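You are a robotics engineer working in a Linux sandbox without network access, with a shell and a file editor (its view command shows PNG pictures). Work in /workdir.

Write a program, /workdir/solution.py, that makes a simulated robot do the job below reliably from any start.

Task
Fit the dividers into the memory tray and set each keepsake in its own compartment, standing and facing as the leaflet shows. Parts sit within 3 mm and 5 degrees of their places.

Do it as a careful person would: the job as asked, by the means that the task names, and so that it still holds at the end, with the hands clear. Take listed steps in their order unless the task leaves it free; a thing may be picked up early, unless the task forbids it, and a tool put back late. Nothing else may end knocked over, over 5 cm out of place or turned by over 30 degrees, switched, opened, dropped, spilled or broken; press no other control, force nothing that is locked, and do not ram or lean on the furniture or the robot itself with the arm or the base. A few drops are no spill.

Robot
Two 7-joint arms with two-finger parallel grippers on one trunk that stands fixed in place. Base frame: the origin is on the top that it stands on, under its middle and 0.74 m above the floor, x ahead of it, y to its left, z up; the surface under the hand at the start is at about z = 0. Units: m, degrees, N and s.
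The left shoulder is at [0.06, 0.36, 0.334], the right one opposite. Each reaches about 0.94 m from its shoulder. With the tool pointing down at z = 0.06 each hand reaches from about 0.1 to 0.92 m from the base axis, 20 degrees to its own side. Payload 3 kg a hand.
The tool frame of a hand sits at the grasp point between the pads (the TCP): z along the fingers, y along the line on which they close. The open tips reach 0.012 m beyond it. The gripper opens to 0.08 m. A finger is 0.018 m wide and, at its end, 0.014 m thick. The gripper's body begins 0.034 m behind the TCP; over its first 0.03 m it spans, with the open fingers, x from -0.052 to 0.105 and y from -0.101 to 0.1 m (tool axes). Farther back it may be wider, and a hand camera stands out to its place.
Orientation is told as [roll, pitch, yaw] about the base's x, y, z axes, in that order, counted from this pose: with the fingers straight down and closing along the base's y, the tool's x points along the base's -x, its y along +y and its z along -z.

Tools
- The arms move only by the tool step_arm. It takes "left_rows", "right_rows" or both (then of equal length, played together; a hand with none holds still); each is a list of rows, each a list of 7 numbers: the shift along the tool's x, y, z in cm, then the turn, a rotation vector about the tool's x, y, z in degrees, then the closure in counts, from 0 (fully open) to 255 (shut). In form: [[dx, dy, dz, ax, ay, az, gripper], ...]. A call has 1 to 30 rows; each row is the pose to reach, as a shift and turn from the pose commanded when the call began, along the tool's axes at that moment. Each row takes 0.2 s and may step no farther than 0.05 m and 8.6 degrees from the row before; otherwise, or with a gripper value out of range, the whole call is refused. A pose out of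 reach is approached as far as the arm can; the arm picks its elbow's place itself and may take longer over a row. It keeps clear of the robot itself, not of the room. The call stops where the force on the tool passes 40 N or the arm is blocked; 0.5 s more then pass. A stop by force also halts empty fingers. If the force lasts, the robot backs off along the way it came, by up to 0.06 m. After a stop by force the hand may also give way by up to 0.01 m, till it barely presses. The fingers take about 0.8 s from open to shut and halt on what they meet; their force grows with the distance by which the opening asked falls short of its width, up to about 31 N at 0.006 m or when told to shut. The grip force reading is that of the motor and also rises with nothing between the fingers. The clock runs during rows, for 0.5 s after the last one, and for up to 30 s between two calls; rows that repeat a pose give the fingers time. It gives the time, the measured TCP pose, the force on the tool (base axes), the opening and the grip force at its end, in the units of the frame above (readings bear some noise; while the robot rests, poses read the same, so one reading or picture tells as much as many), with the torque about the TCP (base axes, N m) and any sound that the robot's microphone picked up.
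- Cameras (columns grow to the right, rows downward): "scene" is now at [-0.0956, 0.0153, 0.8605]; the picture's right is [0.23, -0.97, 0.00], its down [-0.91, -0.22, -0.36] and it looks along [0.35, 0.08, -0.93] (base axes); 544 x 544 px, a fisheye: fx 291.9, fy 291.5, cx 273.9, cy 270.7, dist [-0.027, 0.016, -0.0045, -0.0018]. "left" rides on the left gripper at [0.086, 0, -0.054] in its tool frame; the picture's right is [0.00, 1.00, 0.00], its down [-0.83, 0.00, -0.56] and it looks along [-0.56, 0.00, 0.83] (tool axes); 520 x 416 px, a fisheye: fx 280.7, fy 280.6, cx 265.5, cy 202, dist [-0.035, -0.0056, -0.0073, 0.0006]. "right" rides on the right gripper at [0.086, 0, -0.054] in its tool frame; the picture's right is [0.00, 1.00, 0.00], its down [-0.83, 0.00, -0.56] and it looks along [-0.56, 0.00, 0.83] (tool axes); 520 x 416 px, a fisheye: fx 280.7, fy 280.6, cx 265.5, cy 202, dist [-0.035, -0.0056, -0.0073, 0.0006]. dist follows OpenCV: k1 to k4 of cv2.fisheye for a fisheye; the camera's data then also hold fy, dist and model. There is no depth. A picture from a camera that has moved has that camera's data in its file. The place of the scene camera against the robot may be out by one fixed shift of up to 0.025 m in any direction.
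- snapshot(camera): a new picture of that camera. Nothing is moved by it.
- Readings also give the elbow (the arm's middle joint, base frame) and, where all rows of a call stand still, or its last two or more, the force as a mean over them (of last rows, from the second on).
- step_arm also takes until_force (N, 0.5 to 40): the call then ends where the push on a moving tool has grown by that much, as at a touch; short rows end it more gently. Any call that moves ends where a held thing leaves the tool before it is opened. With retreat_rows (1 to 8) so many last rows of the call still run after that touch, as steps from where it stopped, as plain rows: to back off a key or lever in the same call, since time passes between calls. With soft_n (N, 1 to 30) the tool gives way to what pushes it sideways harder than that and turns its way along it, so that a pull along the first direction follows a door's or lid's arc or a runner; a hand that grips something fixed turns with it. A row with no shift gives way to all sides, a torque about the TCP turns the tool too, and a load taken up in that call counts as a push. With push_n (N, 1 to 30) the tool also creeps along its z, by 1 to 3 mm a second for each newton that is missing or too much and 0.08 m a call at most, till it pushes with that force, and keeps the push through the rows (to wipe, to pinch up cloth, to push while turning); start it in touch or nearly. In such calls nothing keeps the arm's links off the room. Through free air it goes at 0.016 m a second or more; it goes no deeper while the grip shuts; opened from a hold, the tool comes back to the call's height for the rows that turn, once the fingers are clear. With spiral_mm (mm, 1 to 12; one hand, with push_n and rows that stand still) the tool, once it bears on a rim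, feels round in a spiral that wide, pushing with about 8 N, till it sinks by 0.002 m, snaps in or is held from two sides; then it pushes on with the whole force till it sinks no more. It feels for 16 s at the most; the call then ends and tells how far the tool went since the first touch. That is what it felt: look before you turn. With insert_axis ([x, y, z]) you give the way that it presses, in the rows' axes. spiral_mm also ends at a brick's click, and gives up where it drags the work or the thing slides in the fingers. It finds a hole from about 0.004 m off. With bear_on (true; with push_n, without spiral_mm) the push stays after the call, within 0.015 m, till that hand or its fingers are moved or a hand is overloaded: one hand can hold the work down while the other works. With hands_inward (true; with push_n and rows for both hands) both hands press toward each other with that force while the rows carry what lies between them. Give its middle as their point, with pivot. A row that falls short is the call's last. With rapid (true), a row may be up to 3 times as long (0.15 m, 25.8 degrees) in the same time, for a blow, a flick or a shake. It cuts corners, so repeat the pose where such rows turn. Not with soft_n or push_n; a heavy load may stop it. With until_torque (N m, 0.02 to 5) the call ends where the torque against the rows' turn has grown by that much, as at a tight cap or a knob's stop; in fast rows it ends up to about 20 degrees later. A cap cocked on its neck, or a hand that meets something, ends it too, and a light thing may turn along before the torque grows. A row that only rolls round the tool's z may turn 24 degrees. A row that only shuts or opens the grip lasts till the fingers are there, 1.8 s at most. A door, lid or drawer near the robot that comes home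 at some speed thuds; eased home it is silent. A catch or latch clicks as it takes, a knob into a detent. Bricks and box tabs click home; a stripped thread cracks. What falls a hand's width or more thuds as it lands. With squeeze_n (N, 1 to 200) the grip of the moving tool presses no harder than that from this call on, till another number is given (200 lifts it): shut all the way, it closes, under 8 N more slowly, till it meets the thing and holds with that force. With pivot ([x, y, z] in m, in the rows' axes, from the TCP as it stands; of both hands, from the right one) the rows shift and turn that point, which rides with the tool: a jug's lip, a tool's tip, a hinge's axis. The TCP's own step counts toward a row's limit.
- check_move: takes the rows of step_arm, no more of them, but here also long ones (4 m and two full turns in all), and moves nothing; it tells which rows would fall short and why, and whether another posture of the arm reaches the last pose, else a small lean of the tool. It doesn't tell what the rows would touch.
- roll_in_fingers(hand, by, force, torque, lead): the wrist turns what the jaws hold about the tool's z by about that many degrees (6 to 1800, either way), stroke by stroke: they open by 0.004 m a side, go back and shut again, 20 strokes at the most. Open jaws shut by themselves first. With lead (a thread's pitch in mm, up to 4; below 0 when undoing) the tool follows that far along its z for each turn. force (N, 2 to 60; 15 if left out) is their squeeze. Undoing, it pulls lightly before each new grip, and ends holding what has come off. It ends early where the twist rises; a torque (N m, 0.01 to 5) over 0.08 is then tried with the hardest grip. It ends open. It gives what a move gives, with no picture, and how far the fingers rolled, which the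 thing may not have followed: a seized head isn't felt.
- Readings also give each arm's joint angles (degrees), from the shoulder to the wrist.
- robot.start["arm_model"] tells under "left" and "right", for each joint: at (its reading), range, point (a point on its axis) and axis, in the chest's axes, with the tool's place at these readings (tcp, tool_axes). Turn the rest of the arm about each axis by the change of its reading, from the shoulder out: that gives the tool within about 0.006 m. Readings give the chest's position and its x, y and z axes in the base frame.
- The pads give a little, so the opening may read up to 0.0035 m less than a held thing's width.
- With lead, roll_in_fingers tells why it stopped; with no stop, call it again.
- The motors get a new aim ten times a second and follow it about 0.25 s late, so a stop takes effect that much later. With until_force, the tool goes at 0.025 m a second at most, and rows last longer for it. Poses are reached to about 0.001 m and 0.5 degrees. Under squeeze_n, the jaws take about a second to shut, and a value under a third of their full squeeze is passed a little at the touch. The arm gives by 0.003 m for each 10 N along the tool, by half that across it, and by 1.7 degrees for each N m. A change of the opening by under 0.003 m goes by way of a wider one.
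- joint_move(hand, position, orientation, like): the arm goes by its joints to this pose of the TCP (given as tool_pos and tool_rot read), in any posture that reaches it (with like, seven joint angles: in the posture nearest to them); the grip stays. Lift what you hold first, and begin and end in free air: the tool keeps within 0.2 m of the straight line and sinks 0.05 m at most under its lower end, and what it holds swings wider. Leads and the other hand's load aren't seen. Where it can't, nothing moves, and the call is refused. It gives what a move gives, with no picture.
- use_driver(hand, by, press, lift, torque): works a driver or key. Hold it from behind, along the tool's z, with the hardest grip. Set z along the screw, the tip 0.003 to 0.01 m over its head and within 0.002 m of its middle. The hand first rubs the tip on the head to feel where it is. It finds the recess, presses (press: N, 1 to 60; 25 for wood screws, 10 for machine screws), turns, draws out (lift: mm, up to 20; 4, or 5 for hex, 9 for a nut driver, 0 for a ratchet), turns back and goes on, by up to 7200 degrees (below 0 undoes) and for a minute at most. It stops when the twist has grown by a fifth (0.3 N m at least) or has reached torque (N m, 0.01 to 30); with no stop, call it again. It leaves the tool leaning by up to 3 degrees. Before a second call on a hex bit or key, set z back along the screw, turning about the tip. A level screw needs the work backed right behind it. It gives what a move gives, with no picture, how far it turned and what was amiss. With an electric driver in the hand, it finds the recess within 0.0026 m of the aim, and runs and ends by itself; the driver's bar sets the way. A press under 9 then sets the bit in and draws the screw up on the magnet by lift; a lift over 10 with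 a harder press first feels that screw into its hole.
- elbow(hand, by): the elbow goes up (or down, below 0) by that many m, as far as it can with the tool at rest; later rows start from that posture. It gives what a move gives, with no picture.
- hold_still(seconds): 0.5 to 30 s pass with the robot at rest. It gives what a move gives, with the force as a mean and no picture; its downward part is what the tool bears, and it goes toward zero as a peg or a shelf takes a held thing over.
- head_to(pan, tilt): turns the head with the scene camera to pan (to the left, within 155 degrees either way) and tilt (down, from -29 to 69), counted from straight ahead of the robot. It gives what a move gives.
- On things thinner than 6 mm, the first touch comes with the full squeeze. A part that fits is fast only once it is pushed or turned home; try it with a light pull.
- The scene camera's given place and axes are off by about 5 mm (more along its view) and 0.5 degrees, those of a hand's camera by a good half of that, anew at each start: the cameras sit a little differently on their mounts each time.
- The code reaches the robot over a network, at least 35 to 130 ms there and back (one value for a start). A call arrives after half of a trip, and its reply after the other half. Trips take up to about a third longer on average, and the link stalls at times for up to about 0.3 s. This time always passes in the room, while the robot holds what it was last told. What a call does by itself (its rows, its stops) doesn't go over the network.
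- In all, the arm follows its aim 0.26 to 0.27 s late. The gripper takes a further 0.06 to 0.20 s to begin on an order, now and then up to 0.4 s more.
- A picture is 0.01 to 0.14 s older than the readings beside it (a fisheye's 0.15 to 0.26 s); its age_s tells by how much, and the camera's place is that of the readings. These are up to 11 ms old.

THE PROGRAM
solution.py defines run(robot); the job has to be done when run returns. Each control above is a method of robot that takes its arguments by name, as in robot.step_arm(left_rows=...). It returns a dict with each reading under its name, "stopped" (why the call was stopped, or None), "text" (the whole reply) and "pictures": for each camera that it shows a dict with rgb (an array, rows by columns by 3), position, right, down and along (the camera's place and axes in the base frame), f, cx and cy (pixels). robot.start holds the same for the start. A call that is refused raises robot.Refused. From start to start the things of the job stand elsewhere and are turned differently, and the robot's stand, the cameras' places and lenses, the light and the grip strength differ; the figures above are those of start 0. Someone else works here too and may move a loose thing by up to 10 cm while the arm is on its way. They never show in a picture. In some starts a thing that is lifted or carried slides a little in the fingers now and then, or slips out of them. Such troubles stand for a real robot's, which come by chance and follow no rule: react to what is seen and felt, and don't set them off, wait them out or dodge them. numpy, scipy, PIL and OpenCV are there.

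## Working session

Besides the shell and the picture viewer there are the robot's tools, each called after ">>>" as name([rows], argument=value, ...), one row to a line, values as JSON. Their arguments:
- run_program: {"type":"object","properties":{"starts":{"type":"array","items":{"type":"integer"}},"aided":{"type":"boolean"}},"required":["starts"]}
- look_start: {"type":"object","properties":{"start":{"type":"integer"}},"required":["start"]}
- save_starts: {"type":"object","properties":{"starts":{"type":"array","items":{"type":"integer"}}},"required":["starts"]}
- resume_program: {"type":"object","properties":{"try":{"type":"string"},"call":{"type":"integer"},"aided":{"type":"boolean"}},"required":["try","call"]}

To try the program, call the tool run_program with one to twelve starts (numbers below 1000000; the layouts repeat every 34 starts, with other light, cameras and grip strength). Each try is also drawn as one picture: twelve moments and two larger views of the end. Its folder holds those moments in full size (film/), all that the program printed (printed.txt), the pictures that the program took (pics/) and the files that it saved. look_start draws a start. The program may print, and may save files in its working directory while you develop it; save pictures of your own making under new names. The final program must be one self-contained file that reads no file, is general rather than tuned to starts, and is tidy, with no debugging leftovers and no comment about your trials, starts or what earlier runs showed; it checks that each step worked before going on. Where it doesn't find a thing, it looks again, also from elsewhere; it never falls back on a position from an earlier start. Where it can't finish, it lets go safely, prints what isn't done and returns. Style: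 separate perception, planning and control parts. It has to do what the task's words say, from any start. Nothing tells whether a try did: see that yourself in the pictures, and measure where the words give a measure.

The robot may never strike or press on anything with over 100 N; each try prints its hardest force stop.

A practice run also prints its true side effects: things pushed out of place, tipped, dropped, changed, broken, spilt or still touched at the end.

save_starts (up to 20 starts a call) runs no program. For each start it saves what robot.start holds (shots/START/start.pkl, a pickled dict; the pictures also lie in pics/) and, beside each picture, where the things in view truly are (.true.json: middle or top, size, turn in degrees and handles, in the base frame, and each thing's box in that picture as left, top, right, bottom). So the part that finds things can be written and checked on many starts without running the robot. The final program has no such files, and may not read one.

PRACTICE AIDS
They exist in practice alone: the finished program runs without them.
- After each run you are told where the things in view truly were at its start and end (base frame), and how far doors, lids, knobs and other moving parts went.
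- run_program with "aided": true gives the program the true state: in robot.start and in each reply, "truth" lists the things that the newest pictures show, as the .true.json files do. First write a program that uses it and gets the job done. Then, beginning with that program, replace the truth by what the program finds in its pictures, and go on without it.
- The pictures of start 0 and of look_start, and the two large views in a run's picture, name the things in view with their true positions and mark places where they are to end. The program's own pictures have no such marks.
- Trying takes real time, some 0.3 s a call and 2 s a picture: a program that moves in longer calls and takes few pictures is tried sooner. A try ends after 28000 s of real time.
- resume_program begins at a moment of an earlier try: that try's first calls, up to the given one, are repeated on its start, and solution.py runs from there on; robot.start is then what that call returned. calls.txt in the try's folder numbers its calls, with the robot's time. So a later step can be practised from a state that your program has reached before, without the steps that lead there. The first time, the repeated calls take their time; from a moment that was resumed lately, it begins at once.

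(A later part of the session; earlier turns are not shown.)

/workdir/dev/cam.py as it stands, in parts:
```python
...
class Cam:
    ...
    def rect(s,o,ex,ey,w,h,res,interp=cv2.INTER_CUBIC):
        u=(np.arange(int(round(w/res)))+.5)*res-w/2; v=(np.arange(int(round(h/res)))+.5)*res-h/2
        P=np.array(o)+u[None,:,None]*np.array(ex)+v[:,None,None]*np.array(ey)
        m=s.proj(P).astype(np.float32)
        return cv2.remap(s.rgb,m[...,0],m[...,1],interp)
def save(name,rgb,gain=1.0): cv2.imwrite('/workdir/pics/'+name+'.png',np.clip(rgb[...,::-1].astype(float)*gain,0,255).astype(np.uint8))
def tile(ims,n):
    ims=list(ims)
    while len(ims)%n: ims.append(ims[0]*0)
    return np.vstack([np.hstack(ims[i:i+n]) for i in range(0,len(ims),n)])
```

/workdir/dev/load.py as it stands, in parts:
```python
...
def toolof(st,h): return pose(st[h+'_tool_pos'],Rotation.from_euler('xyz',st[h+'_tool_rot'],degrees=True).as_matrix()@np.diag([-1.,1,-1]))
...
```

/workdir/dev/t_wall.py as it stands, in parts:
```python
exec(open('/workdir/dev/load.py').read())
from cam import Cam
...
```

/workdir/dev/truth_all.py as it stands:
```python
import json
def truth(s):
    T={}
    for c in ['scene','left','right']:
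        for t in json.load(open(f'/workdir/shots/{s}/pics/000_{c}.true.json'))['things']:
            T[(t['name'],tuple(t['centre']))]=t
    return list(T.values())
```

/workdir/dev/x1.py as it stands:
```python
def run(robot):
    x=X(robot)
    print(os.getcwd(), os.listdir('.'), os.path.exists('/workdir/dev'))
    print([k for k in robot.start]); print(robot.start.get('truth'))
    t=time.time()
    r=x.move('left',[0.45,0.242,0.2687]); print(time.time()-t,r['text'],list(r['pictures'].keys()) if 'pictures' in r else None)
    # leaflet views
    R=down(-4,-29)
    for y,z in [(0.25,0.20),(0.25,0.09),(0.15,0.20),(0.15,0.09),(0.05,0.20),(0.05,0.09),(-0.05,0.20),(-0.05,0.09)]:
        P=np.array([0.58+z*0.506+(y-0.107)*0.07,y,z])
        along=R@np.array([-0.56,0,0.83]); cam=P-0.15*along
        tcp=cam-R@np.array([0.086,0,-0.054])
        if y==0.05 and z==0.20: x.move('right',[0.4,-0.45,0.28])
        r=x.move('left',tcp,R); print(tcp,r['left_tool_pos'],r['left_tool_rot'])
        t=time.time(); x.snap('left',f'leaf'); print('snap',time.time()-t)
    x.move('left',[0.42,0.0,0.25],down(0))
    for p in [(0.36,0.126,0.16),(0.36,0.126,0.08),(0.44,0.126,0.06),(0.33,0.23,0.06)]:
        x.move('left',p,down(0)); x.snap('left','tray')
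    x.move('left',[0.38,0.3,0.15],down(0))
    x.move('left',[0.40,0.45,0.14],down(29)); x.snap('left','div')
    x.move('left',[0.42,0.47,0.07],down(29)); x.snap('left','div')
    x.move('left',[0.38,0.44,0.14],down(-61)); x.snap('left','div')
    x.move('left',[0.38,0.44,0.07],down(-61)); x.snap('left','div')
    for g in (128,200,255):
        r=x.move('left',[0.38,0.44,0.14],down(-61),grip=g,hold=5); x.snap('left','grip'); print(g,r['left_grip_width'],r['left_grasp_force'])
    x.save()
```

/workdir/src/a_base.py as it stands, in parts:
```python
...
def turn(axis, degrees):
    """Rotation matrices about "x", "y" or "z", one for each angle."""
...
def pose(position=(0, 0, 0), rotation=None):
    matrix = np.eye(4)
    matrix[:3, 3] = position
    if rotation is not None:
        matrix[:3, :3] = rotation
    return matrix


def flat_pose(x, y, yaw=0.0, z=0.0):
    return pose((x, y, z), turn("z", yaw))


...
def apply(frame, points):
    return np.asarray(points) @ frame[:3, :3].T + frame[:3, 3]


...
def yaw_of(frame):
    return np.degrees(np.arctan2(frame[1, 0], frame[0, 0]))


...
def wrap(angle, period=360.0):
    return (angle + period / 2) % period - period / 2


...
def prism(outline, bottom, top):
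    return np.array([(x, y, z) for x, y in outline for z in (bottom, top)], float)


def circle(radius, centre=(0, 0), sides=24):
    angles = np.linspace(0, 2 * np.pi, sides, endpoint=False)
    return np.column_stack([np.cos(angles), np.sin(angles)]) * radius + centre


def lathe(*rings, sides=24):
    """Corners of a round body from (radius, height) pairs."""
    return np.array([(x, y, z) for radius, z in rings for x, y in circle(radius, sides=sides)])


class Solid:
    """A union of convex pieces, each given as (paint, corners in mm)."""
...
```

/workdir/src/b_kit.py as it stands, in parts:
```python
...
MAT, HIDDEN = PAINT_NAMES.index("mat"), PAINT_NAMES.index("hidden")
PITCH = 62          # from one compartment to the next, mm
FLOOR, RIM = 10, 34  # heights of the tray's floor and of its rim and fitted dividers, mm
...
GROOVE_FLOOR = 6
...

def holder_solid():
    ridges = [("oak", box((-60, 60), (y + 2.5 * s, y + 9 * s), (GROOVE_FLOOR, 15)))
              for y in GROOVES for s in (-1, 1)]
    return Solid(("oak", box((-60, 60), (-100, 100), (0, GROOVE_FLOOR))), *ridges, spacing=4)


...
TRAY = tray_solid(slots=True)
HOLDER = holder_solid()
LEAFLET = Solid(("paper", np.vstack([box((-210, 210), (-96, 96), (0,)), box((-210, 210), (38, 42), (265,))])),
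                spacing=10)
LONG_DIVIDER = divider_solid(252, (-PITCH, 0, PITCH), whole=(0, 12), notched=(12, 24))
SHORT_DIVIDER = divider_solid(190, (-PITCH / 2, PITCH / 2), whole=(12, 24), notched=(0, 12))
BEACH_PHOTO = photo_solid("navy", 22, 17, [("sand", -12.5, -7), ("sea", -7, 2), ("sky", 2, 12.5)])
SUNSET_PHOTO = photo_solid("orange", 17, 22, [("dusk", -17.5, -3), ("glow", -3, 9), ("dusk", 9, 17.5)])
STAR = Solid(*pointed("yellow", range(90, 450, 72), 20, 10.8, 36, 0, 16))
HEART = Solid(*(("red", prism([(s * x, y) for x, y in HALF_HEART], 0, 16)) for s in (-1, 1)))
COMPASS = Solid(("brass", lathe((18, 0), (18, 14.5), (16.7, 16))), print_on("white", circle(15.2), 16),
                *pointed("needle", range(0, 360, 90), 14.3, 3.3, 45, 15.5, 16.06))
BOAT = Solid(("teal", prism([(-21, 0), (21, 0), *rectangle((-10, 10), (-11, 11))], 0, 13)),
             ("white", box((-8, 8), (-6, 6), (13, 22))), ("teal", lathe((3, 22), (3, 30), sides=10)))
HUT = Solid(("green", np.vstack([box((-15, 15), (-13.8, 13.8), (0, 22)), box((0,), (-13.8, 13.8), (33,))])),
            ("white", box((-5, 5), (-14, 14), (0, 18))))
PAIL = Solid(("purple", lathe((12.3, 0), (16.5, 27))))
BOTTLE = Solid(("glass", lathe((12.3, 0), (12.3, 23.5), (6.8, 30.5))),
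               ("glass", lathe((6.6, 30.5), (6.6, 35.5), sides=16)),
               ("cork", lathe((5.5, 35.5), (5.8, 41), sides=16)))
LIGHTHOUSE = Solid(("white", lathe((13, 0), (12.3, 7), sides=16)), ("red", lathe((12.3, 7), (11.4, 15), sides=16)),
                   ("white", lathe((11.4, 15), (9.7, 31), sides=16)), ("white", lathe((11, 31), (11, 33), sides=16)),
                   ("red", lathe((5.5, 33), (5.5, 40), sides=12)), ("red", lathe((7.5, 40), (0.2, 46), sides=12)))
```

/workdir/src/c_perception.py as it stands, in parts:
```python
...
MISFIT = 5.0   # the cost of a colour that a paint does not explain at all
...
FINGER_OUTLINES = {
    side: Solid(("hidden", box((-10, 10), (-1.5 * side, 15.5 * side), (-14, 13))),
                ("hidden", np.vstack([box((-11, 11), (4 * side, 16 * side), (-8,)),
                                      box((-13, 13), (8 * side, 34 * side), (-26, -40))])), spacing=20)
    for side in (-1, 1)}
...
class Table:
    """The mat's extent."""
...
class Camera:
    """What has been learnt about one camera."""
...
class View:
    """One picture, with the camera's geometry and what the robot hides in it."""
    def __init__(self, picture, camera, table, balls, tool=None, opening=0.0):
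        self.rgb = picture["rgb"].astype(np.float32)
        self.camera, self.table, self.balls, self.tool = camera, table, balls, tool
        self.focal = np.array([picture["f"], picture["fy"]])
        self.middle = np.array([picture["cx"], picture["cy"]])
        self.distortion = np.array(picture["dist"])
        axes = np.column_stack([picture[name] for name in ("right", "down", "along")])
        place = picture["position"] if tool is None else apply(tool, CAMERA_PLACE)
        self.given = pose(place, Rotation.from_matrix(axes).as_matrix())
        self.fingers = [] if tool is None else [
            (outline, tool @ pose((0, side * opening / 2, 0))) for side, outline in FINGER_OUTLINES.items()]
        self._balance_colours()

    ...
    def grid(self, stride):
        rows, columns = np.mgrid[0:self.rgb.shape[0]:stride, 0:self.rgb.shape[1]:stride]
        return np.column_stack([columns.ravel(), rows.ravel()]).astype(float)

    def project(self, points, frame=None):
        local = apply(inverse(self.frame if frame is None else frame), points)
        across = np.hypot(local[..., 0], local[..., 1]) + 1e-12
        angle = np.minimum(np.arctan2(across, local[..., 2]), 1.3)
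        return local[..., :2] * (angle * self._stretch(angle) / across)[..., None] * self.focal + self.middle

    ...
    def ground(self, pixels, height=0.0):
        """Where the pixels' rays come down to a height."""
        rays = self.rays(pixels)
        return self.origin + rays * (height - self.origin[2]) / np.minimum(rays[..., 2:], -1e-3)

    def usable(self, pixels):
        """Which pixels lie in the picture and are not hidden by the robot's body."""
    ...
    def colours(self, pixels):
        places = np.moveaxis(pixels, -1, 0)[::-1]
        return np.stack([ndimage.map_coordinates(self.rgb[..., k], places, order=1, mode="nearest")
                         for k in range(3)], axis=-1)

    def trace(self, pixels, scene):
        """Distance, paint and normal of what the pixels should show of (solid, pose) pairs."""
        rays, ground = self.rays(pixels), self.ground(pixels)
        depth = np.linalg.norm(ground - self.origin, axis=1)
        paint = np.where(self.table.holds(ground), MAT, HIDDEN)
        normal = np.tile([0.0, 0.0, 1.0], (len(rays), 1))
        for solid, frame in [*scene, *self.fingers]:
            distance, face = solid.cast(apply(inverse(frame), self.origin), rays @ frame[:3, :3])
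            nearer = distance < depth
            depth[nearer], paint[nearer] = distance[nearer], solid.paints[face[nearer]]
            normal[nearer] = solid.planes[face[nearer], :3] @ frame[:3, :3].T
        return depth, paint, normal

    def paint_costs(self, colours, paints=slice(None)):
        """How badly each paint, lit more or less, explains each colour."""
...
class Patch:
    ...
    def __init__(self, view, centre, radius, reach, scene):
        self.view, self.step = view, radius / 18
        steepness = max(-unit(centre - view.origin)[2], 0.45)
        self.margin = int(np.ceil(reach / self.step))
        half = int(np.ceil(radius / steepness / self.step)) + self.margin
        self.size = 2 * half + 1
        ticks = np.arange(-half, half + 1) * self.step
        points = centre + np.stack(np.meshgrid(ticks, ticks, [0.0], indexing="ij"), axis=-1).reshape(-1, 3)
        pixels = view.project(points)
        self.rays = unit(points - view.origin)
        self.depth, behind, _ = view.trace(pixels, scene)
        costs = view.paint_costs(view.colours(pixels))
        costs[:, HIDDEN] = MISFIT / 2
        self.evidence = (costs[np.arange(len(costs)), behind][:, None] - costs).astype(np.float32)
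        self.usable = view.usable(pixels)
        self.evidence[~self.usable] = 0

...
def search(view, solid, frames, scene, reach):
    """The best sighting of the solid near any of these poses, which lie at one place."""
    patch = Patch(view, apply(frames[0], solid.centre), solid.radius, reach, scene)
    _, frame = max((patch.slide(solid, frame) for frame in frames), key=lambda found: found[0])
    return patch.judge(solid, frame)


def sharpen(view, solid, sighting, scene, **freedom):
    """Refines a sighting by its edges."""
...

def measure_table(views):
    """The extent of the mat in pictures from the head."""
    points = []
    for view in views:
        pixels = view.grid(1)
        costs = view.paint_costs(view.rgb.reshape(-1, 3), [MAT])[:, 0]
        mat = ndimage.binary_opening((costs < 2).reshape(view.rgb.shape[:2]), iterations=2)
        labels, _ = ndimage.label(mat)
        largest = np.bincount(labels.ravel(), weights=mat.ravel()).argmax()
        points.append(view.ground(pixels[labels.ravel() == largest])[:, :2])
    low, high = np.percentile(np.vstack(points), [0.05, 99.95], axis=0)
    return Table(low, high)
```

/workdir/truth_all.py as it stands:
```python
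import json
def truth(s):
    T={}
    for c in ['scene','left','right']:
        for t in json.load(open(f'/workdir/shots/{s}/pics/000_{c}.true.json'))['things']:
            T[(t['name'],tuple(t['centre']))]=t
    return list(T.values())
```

```bash
cd /workdir; cat > dev/t_hand.py <<'E'
exec(open('/workdir/dev/load.py').read())
from cam import Cam
L=pickle.load(open('runs/008_start0/log.pkl','rb'))
ims=[]
for l in [L[0],L[2],L[4]]:
    c=Cam(l['pic']); T=toolof(l['state'],'left')
    ex=np.array([1.,0,0]); o=T[:3,3]+[0,0,0.07]
    im=c.rect(o,ex,[0,0,-1],0.26,0.22,0.0005).copy()
    print(T[:3,0].round(2),T[:3,1].round(2),l['state']['left_grip_width'])
    for k in range(-12,13,2):
        cv2.line(im,(260+k*20,0),(260+k*20,6),(255,0,0)); cv2.putText(im,str(k*10),(250+k*20,18),0,0.3,(255,0,0))
    for k in range(-2,18,2):
        v=int(220+140-k*20); cv2.line(im,(0,v),(8,v),(255,0,0)); cv2.putText(im,str(-k*10),(10,v+3),0,0.3,(255,0,0))
    cv2.circle(im,(260,360),2,(0,255,0))
    ims.append(im)
l=L[2]; c=Cam(l['pic']); T=toolof(l['state'],'left')
l=L[4]; c=Cam(l['pic']); T=toolof(l['state'],'left')
im=c.rect(T[:3,3]+[0,0,0.015],[1,0,0],[0,0,-1],0.104,0.088,0.0002).copy()
for k in range(-4,5): cv2.line(im,(260+k*50,0),(260+k*50,440),(255,0,0))
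for k in range(-1,5): cv2.line(im,(0,295-k*50),(520,295-k*50),(255,0,0))
ims.append(im)
save('m',tile(ims,2),1.2)
E
python dev/t_hand.py
```

```text
[-0. -1. -0.] [-1.  0. -0.] 0.0399
[-1.  0.  0.] [0. 1. 0.] 0.0399
[-0.01  1.   -0.  ] [1.   0.01 0.  ] 0.0399
```

View /workdir/pics/m.png

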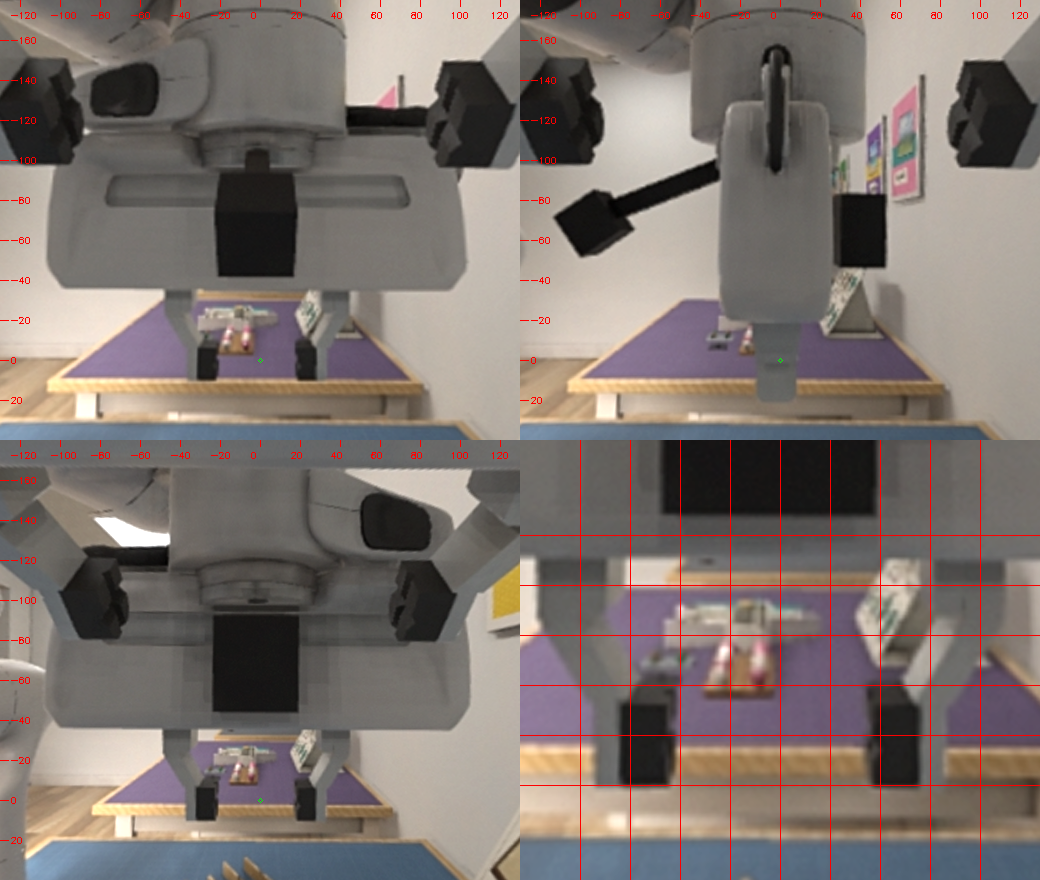

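```bash
cd /workdir; cat >> src/b_kit.py <<'E'


@dataclass(frozen=True)
class Grip:
    """A way to hold a thing, in its own frame (mm): the pads close along y turned by angle."""
    width: float
    tips: float      # height of the fingertips over the thing's base
    angle: float = 0
    x: float = 0
    y: float = 0


@dataclass(eq=False)
class Thing:
    name: str
    solid: Solid
    period: int = 360    # the turn after which it looks the same
    pose: np.ndarray = None

    def alike(self, frame):
        """The poses that can't be told from this one."""
        return [frame @ flat_pose(0, 0, angle) for angle in range(0, 360, self.period)]


@dataclass(eq=False)
class Part(Thing):
    place: np.ndarray = None    # in the tray's frame
    grips: tuple = ()
    fitted: bool = False

    @property
    def is_divider(self):
        return self.solid in (LONG_DIVIDER, SHORT_DIVIDER)


ROUND = 15        # the period of a round thing: the steps in which grips on it are tried
OVERHANG = 79     # how far a held divider reaches out under the hand's camera, mm


def leaflet_steps():
    """The parts, in the order in which the leaflet has them fitted."""
    def part(name, solid, period, column, row, *grips, yaw=0):
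        place = flat_pose(column * PITCH * MM, row * PITCH * MM, yaw, FLOOR * MM)
        return Part(name, solid, period, place=place, grips=grips)

    long_grip, short_grip = (Grip(4, 12, x=OVERHANG - half) for half in (126, 95))
    return [
        *(part("long divider", LONG_DIVIDER, 180, 0, row, long_grip) for row in (0.5, -0.5)),
        *(part("short divider", SHORT_DIVIDER, 180, column, 0, short_grip, yaw=90) for column in (-1, 0, 1)),
        part("beach photo", BEACH_PHOTO, 360, -1.5, 1, Grip(34, 10), Grip(34, 10, 180)),
        part("star", STAR, 72, 0.5, 1, Grip(35, 9.5), Grip(35, 9.5, 180)),
        part("lighthouse", LIGHTHOUSE, ROUND, 1.5, 1, Grip(22, 20)),
        part("boat", BOAT, 180, -1.5, 0, Grip(12, 15)),
        part("compass", COMPASS, 90, -0.5, 0, Grip(36, 9), Grip(36, 9, 45)),
        part("heart", HEART, 360, 0.5, 0, *(Grip(33, 9, side * 41 + flip, side * -3.3, 3.8)
                                            for side in (-1, 1) for flip in (0, 180))),
        part("beach hut", HUT, 180, 1.5, 0, Grip(28, 24)),
        part("sand bottle", BOTTLE, ROUND, -1.5, -1, Grip(24.6, 14)),
        part("sunset photo", SUNSET_PHOTO, 360, -0.5, -1, Grip(34, 10, 90), Grip(34, 10, 270)),
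        part("pail", PAIL, ROUND, 0.5, -1, Grip(33, 20)),
    ]
E
cat > src/b_robot.py <<'E'


# ======================================================================================
# The robot's body
# ======================================================================================

SHOULDER = np.array([0.06, -0.36, 0.334])   # of the right arm; the left one is its mirror image
UPPER_ARM, FOREARM, WRIST_TO_TCP = np.array([[0.0825, 0, 0.316], [-0.0825, 0, 0.384], [-0.088, 0, 0.207]])
MIRROR = {"left": np.diag([1.0, -1, 1, 1]), "right": np.eye(4)}
JOINT_LOW = np.array([-164, -99, -164, 6, -164, -33, -209])
JOINT_HIGH = np.array([164, 99, 164, 174, 164, 179, 119])
PARKED = np.array([0.0, -30, 0, 90, 0, 120, 0])
DOWN = pose(rotation=np.diag([-1.0, 1, -1]))   # the tool's axes at roll, pitch and yaw 0
TIP = 0.012                                    # the fingertips' reach beyond the TCP
FULL_OPENING = 0.08

STAND = Solid(("hidden", lathe((52, 0), (52, 50))), ("hidden", box((-50, 58), (-30, 30), (50, 120))),
              ("hidden", np.vstack([prism(circle(26, (-20, 0), 8), 120, 121),
                                    prism(circle(26, (-150, 0), 8), 780, 781)])), spacing=10)
FINGERS = {side: Solid(("hidden", box((-9, 9), (0, 14 * side), (-10, 12))),
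                       ("hidden", np.vstack([box((-9, 9), (5 * side, 14 * side), (-10,)),
                                             box((-11, 11), (13 * side, 26 * side), (-26, -34))])))
           for side in (-1, 1)}
PALM = Solid(("hidden", box((-24, 24), (-101, 101), (-34, -95))),
             ("hidden", box((-52, 105), (-22, 22), (-42, -95))), spacing=4)

# Balls that cover each link, from the foot to the hand: x, y, z and radius in the link's frame, mm.
LINK_BALLS = [np.array(balls) * MM for balls in (
    [(0, 0, -300, 75), (-75, 0, -290, 95), (0, 0, -240, 68), (0, 0, -175, 62), (0, 0, -110, 64)],
    [(0, -55, 0, 66), (0, 55, 0, 66)],
    [(0, 0, 100, 64), (0, 0, 175, 60), (20, 0, 250, 62), (82, -50, 316, 62), (82, 50, 316, 62)],
    [(-65, 0, 70, 62), (-82, 0, 150, 58)],
    [(0, 0, -170, 62), (0, -65, -90, 45), (0, 65, -90, 45), (0, -65, 0, 58), (0, 65, 0, 58)],
    [(-10, 0, 0, 58), (-88, 0, -30, 55), (-88, 0, 30, 50)],
    [(0, 0, -130, 48), (0, -65, -130, 30), (0, 65, -130, 30), (45, 0, -85, 20), (85, 0, -62, 30),
     (-33, 0, -66, 27), *((0, y, -62, 30) for y in (-78, -39, 0, 39, 78))])]
BALL_LINK = np.concatenate([[link] * len(balls) for link, balls in enumerate(LINK_BALLS)])
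BALL_RADIUS = np.vstack(LINK_BALLS)[:, 3]


def link_frames(hand, joints):
    """The frames of the links that carry balls, the tool last, for one posture or many."""
    q = np.moveaxis(np.asarray(joints, float), -1, 0)
    upper = turn("z", q[0]) @ turn("y", q[1]) @ turn("z", q[2])
    fore = upper @ turn("y", q[3])
    rolled = fore @ turn("z", q[4])
    bent = rolled @ turn("y", q[5])
    elbow = SHOULDER + upper @ UPPER_ARM
    wrist = elbow + fore @ FOREARM
    links = [(np.eye(3), SHOULDER), (turn("z", q[0]), SHOULDER), (upper, SHOULDER), (fore, elbow),
             (rolled, wrist), (bent, wrist), (bent @ turn("z", q[6]), wrist + bent @ WRIST_TO_TCP)]
    frames = np.tile(np.eye(4), (len(links), *q.shape[1:], 1, 1))
    for frame, (axes, origin) in zip(frames, links):
        frame[..., :3, :3], frame[..., :3, 3] = axes, origin
    return MIRROR[hand] @ frames @ MIRROR[hand]


def tool_at(hand, joints):
    return link_frames(hand, joints)[-1]


def carried(frames, points):
    """The points, given in each of the frames, in the base frame."""
    return points @ np.swapaxes(frames[..., :3, :3], -1, -2) + frames[..., None, :3, 3]


def ball_centres(frames):
    return np.concatenate([carried(frame, balls[:, :3]) for frame, balls in zip(frames, LINK_BALLS)], axis=-2)


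def postures(hand, tool, margin=4.0):
    """Joint angles that put the tool at this pose, sampled over the last joint."""
    tool = MIRROR[hand] @ tool @ MIRROR[hand]
    q7, branch = np.array(list(product(np.arange(JOINT_LOW[6], JOINT_HIGH[6], 2.0), (-1, 1)))).T
    bent = tool[:3, :3] @ turn("z", -q7)
    wrist = tool[:3, 3] - SHOULDER - bent @ WRIST_TO_TCP
    upper, fore = np.linalg.norm([UPPER_ARM, FOREARM], axis=1)
    straight = np.arctan2(UPPER_ARM[0], UPPER_ARM[2]) - np.arctan2(FOREARM[0], FOREARM[2])
    with np.errstate(invalid="ignore"):
        q4 = np.degrees(straight + np.arccos(((wrist ** 2).sum(axis=1) - upper ** 2 - fore ** 2)
                                             / (2 * upper * fore)))
        from_fore = turn("y", -q4) @ UPPER_ARM + FOREARM
        from_bent = np.einsum("nji,nj->ni", bent, wrist)
        spread = np.arccos(from_fore[:, 2] / np.hypot(from_bent[:, 0], from_bent[:, 2]))
    q6 = wrap(np.degrees(branch * spread - np.arctan2(from_bent[:, 0], from_bent[:, 2])) - 90) + 90
    unrolled = np.einsum("nij,nj->ni", turn("y", q6), from_bent)
    q5 = wrap(np.degrees(np.arctan2(0, from_fore[:, 0]) - np.arctan2(unrolled[:, 1], unrolled[:, 0])))
    arm = bent @ turn("y", -q6) @ turn("z", -q5) @ turn("y", -q4)
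    q1, q3 = np.degrees(np.arctan2([arm[:, 1, 2], arm[:, 2, 1]], [arm[:, 0, 2], -arm[:, 2, 0]]))
    q2 = np.degrees(np.arccos(np.clip(arm[:, 2, 2], -1, 1)))
    joints = np.vstack([np.column_stack([*shoulder, q4, q5, q6, q7])
                        for shoulder in ((q1, q2, q3), (wrap(q1 + 180), -q2, wrap(q3 + 180)))])
    return joints[np.all((joints > JOINT_LOW + margin) & (joints < JOINT_HIGH - margin), axis=1)]
E
cat > dev/t_ik.py <<'E'
exec(open('/workdir/dev/load.py').read())
rng=np.random.default_rng(0)
for h in HANDS:
  for _ in range(4):
    q=rng.uniform(JOINT_LOW*.7,JOINT_HIGH*.9); q[3]=rng.uniform(50,160)
    T=tool_at(h,q); t=time.time(); Q=postures(h,T); t=time.time()-t
    print(len(Q),abs(tool_at(h,Q)-T).max().round(8),abs(Q-q).max(1).min().round(1),round(t*1000,1))
st=pickle.load(open('shots/0/start.pkl','rb'))
for h in HANDS: print(tool_at(h,st[h+'_joint angles'])-toolof(st,h))
print(st.keys())
E
python dev/t_ik.py
```

```text
75 0.0 2.8 1.9
297 0.0 0.5 1.7
312 0.0 1.6 1.6
90 0.0 20.5 1.9
94 0.0 1.0 1.6
142 0.0 0.6 1.8
356 0.0 0.1 1.8
68 0.0 0.4 1.8
[[ 0.      0.002   0.0005 -0.0002]
 [ 0.002  -0.      0.0006 -0.    ]
 [-0.0005  0.0006  0.      0.0003]
 [ 0.      0.      0.      0.    ]]
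[[ 0.      0.0002  0.0008  0.0005]
 [ 0.0002 -0.      0.0004 -0.0001]
 [-0.0008  0.0004  0.      0.0001]
 [ 0.      0.      0.      0.    ]]
dict_keys(['stopped', 'text', 't', 'left_tool_pos', 'left_tool_rot', 'left_force', 'left_moment', 'left_grip_width', 'left_grasp_force', 'left_joint angles', 'left_elbow', 'right_tool_pos', 'right_tool_rot', 'right_force', 'right_moment', 'right_grip_width', 'right_grasp_force', 'right_joint angles', 'right_elbow', 'chest position', 'chest axes', 'head pan, tilt', 'pictures', 'arm_model'])
```

```bash
cd /workdir; python - <<'E'
s=open('src/c_perception.py').read()
s=s.replace('''        self.fingers = [] if tool is None else [
            (outline, tool @ pose((0, side * opening / 2, 0))) for side, outline in FINGER_OUTLINES.items()]
''','''        self.screens = [(STAND, np.eye(4))]
        if tool is not None:
            self.screens += [(outline, tool @ pose((0, side * opening / 2, 0)))
                             for side, outline in FINGER_OUTLINES.items()]
''').replace('[*scene, *self.fingers]','[*scene, *self.screens]')
a=s.index('def measure_table')
s=s[:a]+'''def measure_table(view):
    """The extent of the mat in a picture from the head."""
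    pixels = view.grid(2)
    shape = view.rgb[::2, ::2].shape[:2]
    mat = (view.paint_costs(view.colours(pixels), [MAT])[:, 0] < 2) & view.usable(pixels)
    mat[mat] = view.trace(pixels[mat], [])[1] == MAT
    labels, _ = ndimage.label(ndimage.binary_opening(mat.reshape(shape)))
    areas = np.bincount(labels.ravel())
    points = view.ground(pixels[(labels.ravel() > 0) & (areas[labels.ravel()] > 150)])
    return Table(*np.percentile(points[:, :2], [0.1, 99.9], axis=0))


class Scene:
    """Where the things are believed to be, and the ways to find that out from a view."""

    def __init__(self):
        self.table = Table()
        self.tray, self.holder = Thing("tray", TRAY), Thing("holder", HOLDER, 180)
        self.leaflet = Thing("leaflet", LEAFLET)
        self.parts = leaflet_steps()

    def solids(self, *without):
        return [(thing.solid, thing.pose) for thing in (self.tray, self.holder, self.leaflet, *self.parts)
                if thing.pose is not None and thing not in without]

    def target(self, part):
        return self.tray.pose @ part.place

    def sweep(self, view, thing, centre, reach, yaws):
        """The best sighting of the thing, standing on the table within reach of a point."""
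        others = self.solids(thing)
        sighting = search(view, thing.solid, [flat_pose(*centre[:2], yaw) for yaw in yaws], others, reach)
        x, y, yaw = *sighting.pose[:2, 3], yaw_of(sighting.pose)
        return search(view, thing.solid, [flat_pose(x, y, yaw + more) for more in range(-6, 7, 2)],
                      others, thing.solid.radius / 3)

    def find_furniture(self, view):
        """Finds the leaflet, the tray and the holder in a picture from the head."""
        for thing in (self.leaflet, self.tray, self.holder):
            thing.pose = None
        middle = (self.table.low + self.table.high) / 2
        tray = self.sweep(view, self.tray, middle, 0.5, range(0, 360, 8))
        self.tray.pose = sharpen(view, TRAY, tray, self.solids()).pose
        leaflet = self.sweep(view, self.leaflet, (self.table.high[0] - 0.15, middle[1]), 0.5, range(-120, -59, 10))
        self.leaflet.pose = self.sweep(view, self.leaflet, leaflet.pose[:2, 3], 0.1, [yaw_of(leaflet.pose)]).pose
        holder = self.sweep(view, Thing("holder", LOADED_HOLDER), middle, 0.6, range(0, 180, 8))
        self.holder.pose = sharpen(view, LOADED_HOLDER, holder, self.solids()).pose
'''
open('src/c_perception.py','w').write(s)
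s=open('src/b_kit.py').read()
s=s.replace('''def holder_solid():
    ridges = [("oak", box((-60, 60), (y + 2.5 * s, y + 9 * s), (GROOVE_FLOOR, 15)))
              for y in GROOVES for s in (-1, 1)]
    return Solid(("oak", box((-60, 60), (-100, 100), (0, GROOVE_FLOOR))), *ridges, spacing=4)
''','''def holder_solid(loaded):
    pieces = [("oak", box((-60, 60), (y + 2.5 * s, y + 9 * s), (GROOVE_FLOOR, 15)))
              for y in GROOVES for s in (-1, 1)]
    if loaded:
        pieces += [("beech", box((-95, 95), (y - 2, y + 2), (GROOVE_FLOOR, GROOVE_FLOOR + 24))) for y in GROOVES]
    return Solid(("oak", box((-60, 60), (-100, 100), (0, GROOVE_FLOOR))), *pieces, spacing=4)
''').replace('HOLDER = holder_solid()','HOLDER, LOADED_HOLDER = holder_solid(loaded=False), holder_solid(loaded=True)')
open('src/b_kit.py','w').write(s)
E
cat >> dev/load.py <<'E'
def balls_of(st,own=None):
    out=[]
    for h in HANDS:
        b=np.column_stack([ball_centres(link_frames(h,st[h+'_joint angles'])),BALL_RADIUS+0.005])
        out.append(b[BALL_LINK<5] if h==own else b)
    return np.vstack(out)
def draw(v,items,zoom=2,gain=1.2):
    im=cv2.resize(np.clip(v.rgb*gain,0,255).astype(np.uint8),None,fx=zoom,fy=zoom,interpolation=cv2.INTER_CUBIC)
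    for s,f in items:
        for p in v.project(apply(f,s.edge_points)): cv2.circle(im,tuple((((p+.5)*zoom-.5)*16).astype(int)),7,(0,255,0),-1,cv2.LINE_AA,4)
    return im
E
cat > dev/t_furn.py <<'E'
exec(open('/workdir/dev/load.py').read())
for s in map(int,sys.argv[1:]):
    st=pickle.load(open(f'shots/{s}/start.pkl','rb')); t=time.time()
    sc=Scene(); cam=Camera(); v=View(st['pictures']['scene'],cam,sc.table,balls_of(st))
    sc.table=v.table=measure_table(v); sc.find_furniture(v)
    out=[s,sc.table.low.round(2),sc.table.high.round(2)]
    T=truth(s)
    for th,name in ((sc.tray,'memory tray'),(sc.leaflet,'tray leaflet')):
        tt=[x for x in T if x['name']==name]
        if tt: out+=[th.name,((th.pose[:2,3]-tt[0]['centre'][:2])*1000).round(),round(wrap(yaw_of(th.pose)-tt[0]['yaw']),1)]
    D=[x for x in T if 'divider' in x['name']]
    if len(D)==5: out+=['holder',((sc.holder.pose[:2,3]-np.mean([d['centre'][:2] for d in D],0))*1000).round(),round(wrap(yaw_of(sc.holder.pose)-D[0]['yaw'],180),1)]
    print(*out,round(time.time()-t,1))
E
python dev/t_furn.py $(seq 0 19) > /tmp/a.txt & python dev/t_furn.py $(seq 20 39) > /tmp/b.txt; wait; cat /tmp/a.txt /tmp/b.txt
```

```text
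0 [-0.05 -0.51] [0.79 0.75] tray [2. 8.] 0.2 leaflet [ 481. -119.] 6.0 holder [ 4. 14.] 0.4 5.1
1 [-0.05 -0.42] [0.81 0.86] tray [ 9. 16.] 0.5 holder [10. 22.] 0.1 4.9
2 [-0.06 -0.43] [0.78 0.83] tray [-2. -2.] 0.2 holder [-1.  2.] -0.0 4.7
3 [-0.05 -0.56] [0.79 0.7 ] tray [8. 5.] -0.4 holder [ 8. 11.] 0.6 4.7
4 [-0.05 -0.42] [0.8  0.87] tray [10. 20.] -0.5 holder [13. 27.] 0.1 4.7
5 [-0.09 -0.41] [0.79 0.85] tray [2. 8.] 0.0 holder [ 5. 14.] -0.4 4.7
6 [-0.05 -0.43] [0.79 0.84] tray [ 2. -2.] -0.0 holder [ 434. -398.] -16.2 4.9
7 [-0.08 -0.46] [0.8 0.8] tray [10. 14.] 0.1 holder [13. 17.] 0.1 4.9
8 [-0.05 -0.63] [0.8  0.64] tray [10. -5.] 0.4 holder [11.  0.] 0.0 4.9
9 [-0.05 -0.52] [0.79 0.74] tray [5. 4.] 0.2 holder [7. 7.] -0.5 4.3
10 [-0.05 -0.7 ] [0.79 0.56] tray [ 4. 15.] -0.2 holder [ 2. 19.] -0.2 4.7
11 [-0.06 -0.42] [0.79 0.84] tray [-0.  3.] 0.4 leaflet [577. -44.] -1.0 holder [ 2. 10.] -0.2 5.2
12 [-0.05 -0.42] [0.78 0.83] tray [ 1. -4.] -0.2 holder [ 0. -3.] 0.2 4.6
13 [-0.05 -0.42] [0.79 0.84] tray [3. 5.] 0.7 holder [-2.  7.] 0.2 4.9
14 [-0.06 -0.51] [0.78 0.74] tray [-4.  5.] 0.1 holder [-0.  8.] 0.3 4.9
15 [-0.05 -0.43] [0.79 0.84] tray [3. 0.] 0.5 holder [-542. -347.] 44.1 4.9
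16 [-0.09 -0.89] [0.75 0.38] tray [ 12. -11.] -0.0 holder [10. -8.] -0.2 4.8
17 [-0.05 -0.47] [0.79 0.79] tray [ 1. -1.] -0.5 holder [2. 1.] -0.1 4.7
18 [-0.05 -0.62] [0.78 0.63] tray [-3. -0.] -0.0 holder [-3. -1.] -0.1 4.6
19 [-0.05 -0.41] [0.79 0.84] tray [4. 2.] 0.1 leaflet [15. -1.] 5.0 4.7
20 [-0.05 -0.46] [0.79 0.8 ] tray [3. 8.] 0.8 holder [ 3. 14.] 0.5 5.0
21 [-0.05 -0.52] [0.79 0.74] tray [2. 2.] 0.4 holder [3. 6.] -0.1 4.6
22 [-0.04 -0.63] [0.81 0.66] tray [13.  3.] 0.1 holder [18. 10.] 0.6 5.0
23 [-0.05 -0.52] [0.8  0.74] tray [6. 0.] 0.1 holder [4. 1.] -0.1 4.5
24 [-0.04 -0.52] [0.8  0.73] tray [10. -2.] 0.9 holder [ 7. -4.] 0.8 4.6
25 [-0.05 -0.83] [0.79 0.44] tray [ 5. -5.] -0.1 holder [ 5. -1.] -0.6 4.3
26 [-0.04 -0.62] [0.8  0.65] tray [11.  4.] 0.2 holder [9. 8.] 0.6 4.6
27 [-0.04 -0.74] [0.82 0.54] tray [16. -2.] -0.1 holder [16.  3.] -0.5 4.5
28 [-0.05 -0.51] [0.79 0.75] tray [6. 9.] 0.1 holder [ 7. 12.] 0.1 5.2
29 [-0.04 -0.41] [0.8  0.86] tray [12. 16.] 0.0 holder [15. 20.] 0.0 5.2
30 [-0.06 -0.53] [0.79 0.75] tray [ 1. -0.] 0.6 holder [2. 7.] 0.4 5.0
31 [-0.05 -0.63] [0.79 0.63] tray [ 4. -9.] -0.7 holder [ 5. -6.] -0.6 4.5
32 [-0.03 -0.83] [0.81 0.44] tray [20. -8.] 0.2 holder [19. -5.] -0.3 4.9
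33 [-0.06 -0.57] [0.8  0.71] tray [ 3. 10.] -0.7 holder [ 5. 16.] -0.6 5.0
34 [-0.05 -0.52] [0.78 0.74] tray [0. 1.] 0.1 leaflet [1. 2.] 4.0 holder [-0.  3.] 0.5 4.9
35 [-0.05 -0.42] [0.78 0.83] tray [0. 4.] -0.1 holder [0. 5.] -0.2 4.7
36 [-0.09 -0.41] [0.78 0.84] tray [-4.  6.] 0.2 holder [-5.  9.] 0.4 4.9
37 [-0.04 -0.57] [0.8  0.69] tray [13.  3.] 0.0 holder [9. 6.] 1.1 5.1
38 [-0.04 -0.43] [0.81 0.84] tray [18. -3.] -0.5 holder [22.  4.] 0.6 4.3
39 [-0.05 -0.42] [0.8  0.85] tray [5. 7.] 0.3 holder [ 6. 14.] -0.6 4.3
```

```bash
cd /workdir; python - <<'E'
s=open('src/c_perception.py').read()
s=s.replace('''        costs[:, HIDDEN] = MISFIT / 2
''','').replace('''        self.usable = view.usable(pixels)
''','''        self.usable = view.usable(pixels) & (behind != HIDDEN)
''')
s=s.replace('''        leaflet = self.sweep(view, self.leaflet, (self.table.high[0] - 0.15, middle[1]), 0.5, range(-120, -59, 10))
        self.leaflet.pose = self.sweep(view, self.leaflet, leaflet.pose[:2, 3], 0.1, [yaw_of(leaflet.pose)]).pose
''','''        back = self.table.high[0] - LEAFLET.high[1]
        self.leaflet.pose = max((self.sweep(view, self.leaflet, (back, y), 0.1, (-100, -90, -80))
                                 for y in np.arange(self.table.low[1] + 0.25, self.table.high[1] - 0.1, 0.2)),
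                                key=lambda sighting: sighting.evidence).pose
''')
open('src/c_perception.py','w').write(s)
E
sed -i 's/^    print(\*out,round(time.time()-t,1))/    print(*out,round(time.time()-t,1)); save(f"f{s}",draw(v,sc.solids(),1)[60:400])/' dev/t_furn.py
python dev/t_furn.py 0 1 6 8 11 15 > /tmp/a.txt & python dev/t_furn.py 16 19 25 27 32 34 > /tmp/b.txt; wait; cat /tmp/a.txt /tmp/b.txt; python -c "
import cv2,numpy as np
I=[cv2.imread(f'pics/f{s}.png')[:,50:500] for s in (0,1,6,8,11,15,16,19,25,27,32,34)]
cv2.imwrite('pics/m.png',np.vstack([np.hstack(I[i:i+3]) for i in (0,3,6,9)]))"; rm pics/f*.png
```

```text
0 [-0.05 -0.51] [0.79 0.75] tray [2. 8.] 0.2 leaflet [3. 2.] -2.0 holder [ 4. 14.] 0.4 5.4
1 [-0.05 -0.42] [0.81 0.86] tray [ 9. 16.] 0.5 holder [10. 22.] 0.1 5.2
6 [-0.05 -0.43] [0.79 0.84] tray [ 2. -2.] -0.0 holder [7. 4.] 0.1 5.0
8 [-0.05 -0.63] [0.8  0.64] tray [10. -5.] 0.4 holder [11.  0.] 0.0 5.3
11 [-0.06 -0.42] [0.79 0.84] tray [-0.  3.] 0.4 leaflet [10.  2.] 1.0 holder [ 2. 10.] -0.2 5.2
15 [-0.05 -0.43] [0.79 0.84] tray [3. 0.] 0.5 holder [2. 3.] 1.0 4.6
16 [-0.09 -0.89] [0.75 0.38] tray [ 12. -11.] -0.0 holder [10. -8.] -0.2 4.9
19 [-0.05 -0.41] [0.79 0.84] tray [4. 2.] 0.1 leaflet [10.  8.] 1.0 5.0
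25 [-0.05 -0.83] [0.79 0.44] tray [ 5. -5.] -0.1 holder [ 5. -1.] -0.6 5.0
27 [-0.04 -0.74] [0.82 0.54] tray [16. -2.] -0.1 holder [16.  3.] -0.5 5.1
32 [-0.03 -0.83] [0.81 0.44] tray [20. -8.] 0.2 holder [19. -5.] -0.3 5.9
34 [-0.05 -0.52] [0.78 0.74] tray [0. 1.] 0.1 leaflet [-4. -0.] 2.0 holder [-0.  3.] 0.5 4.9
```

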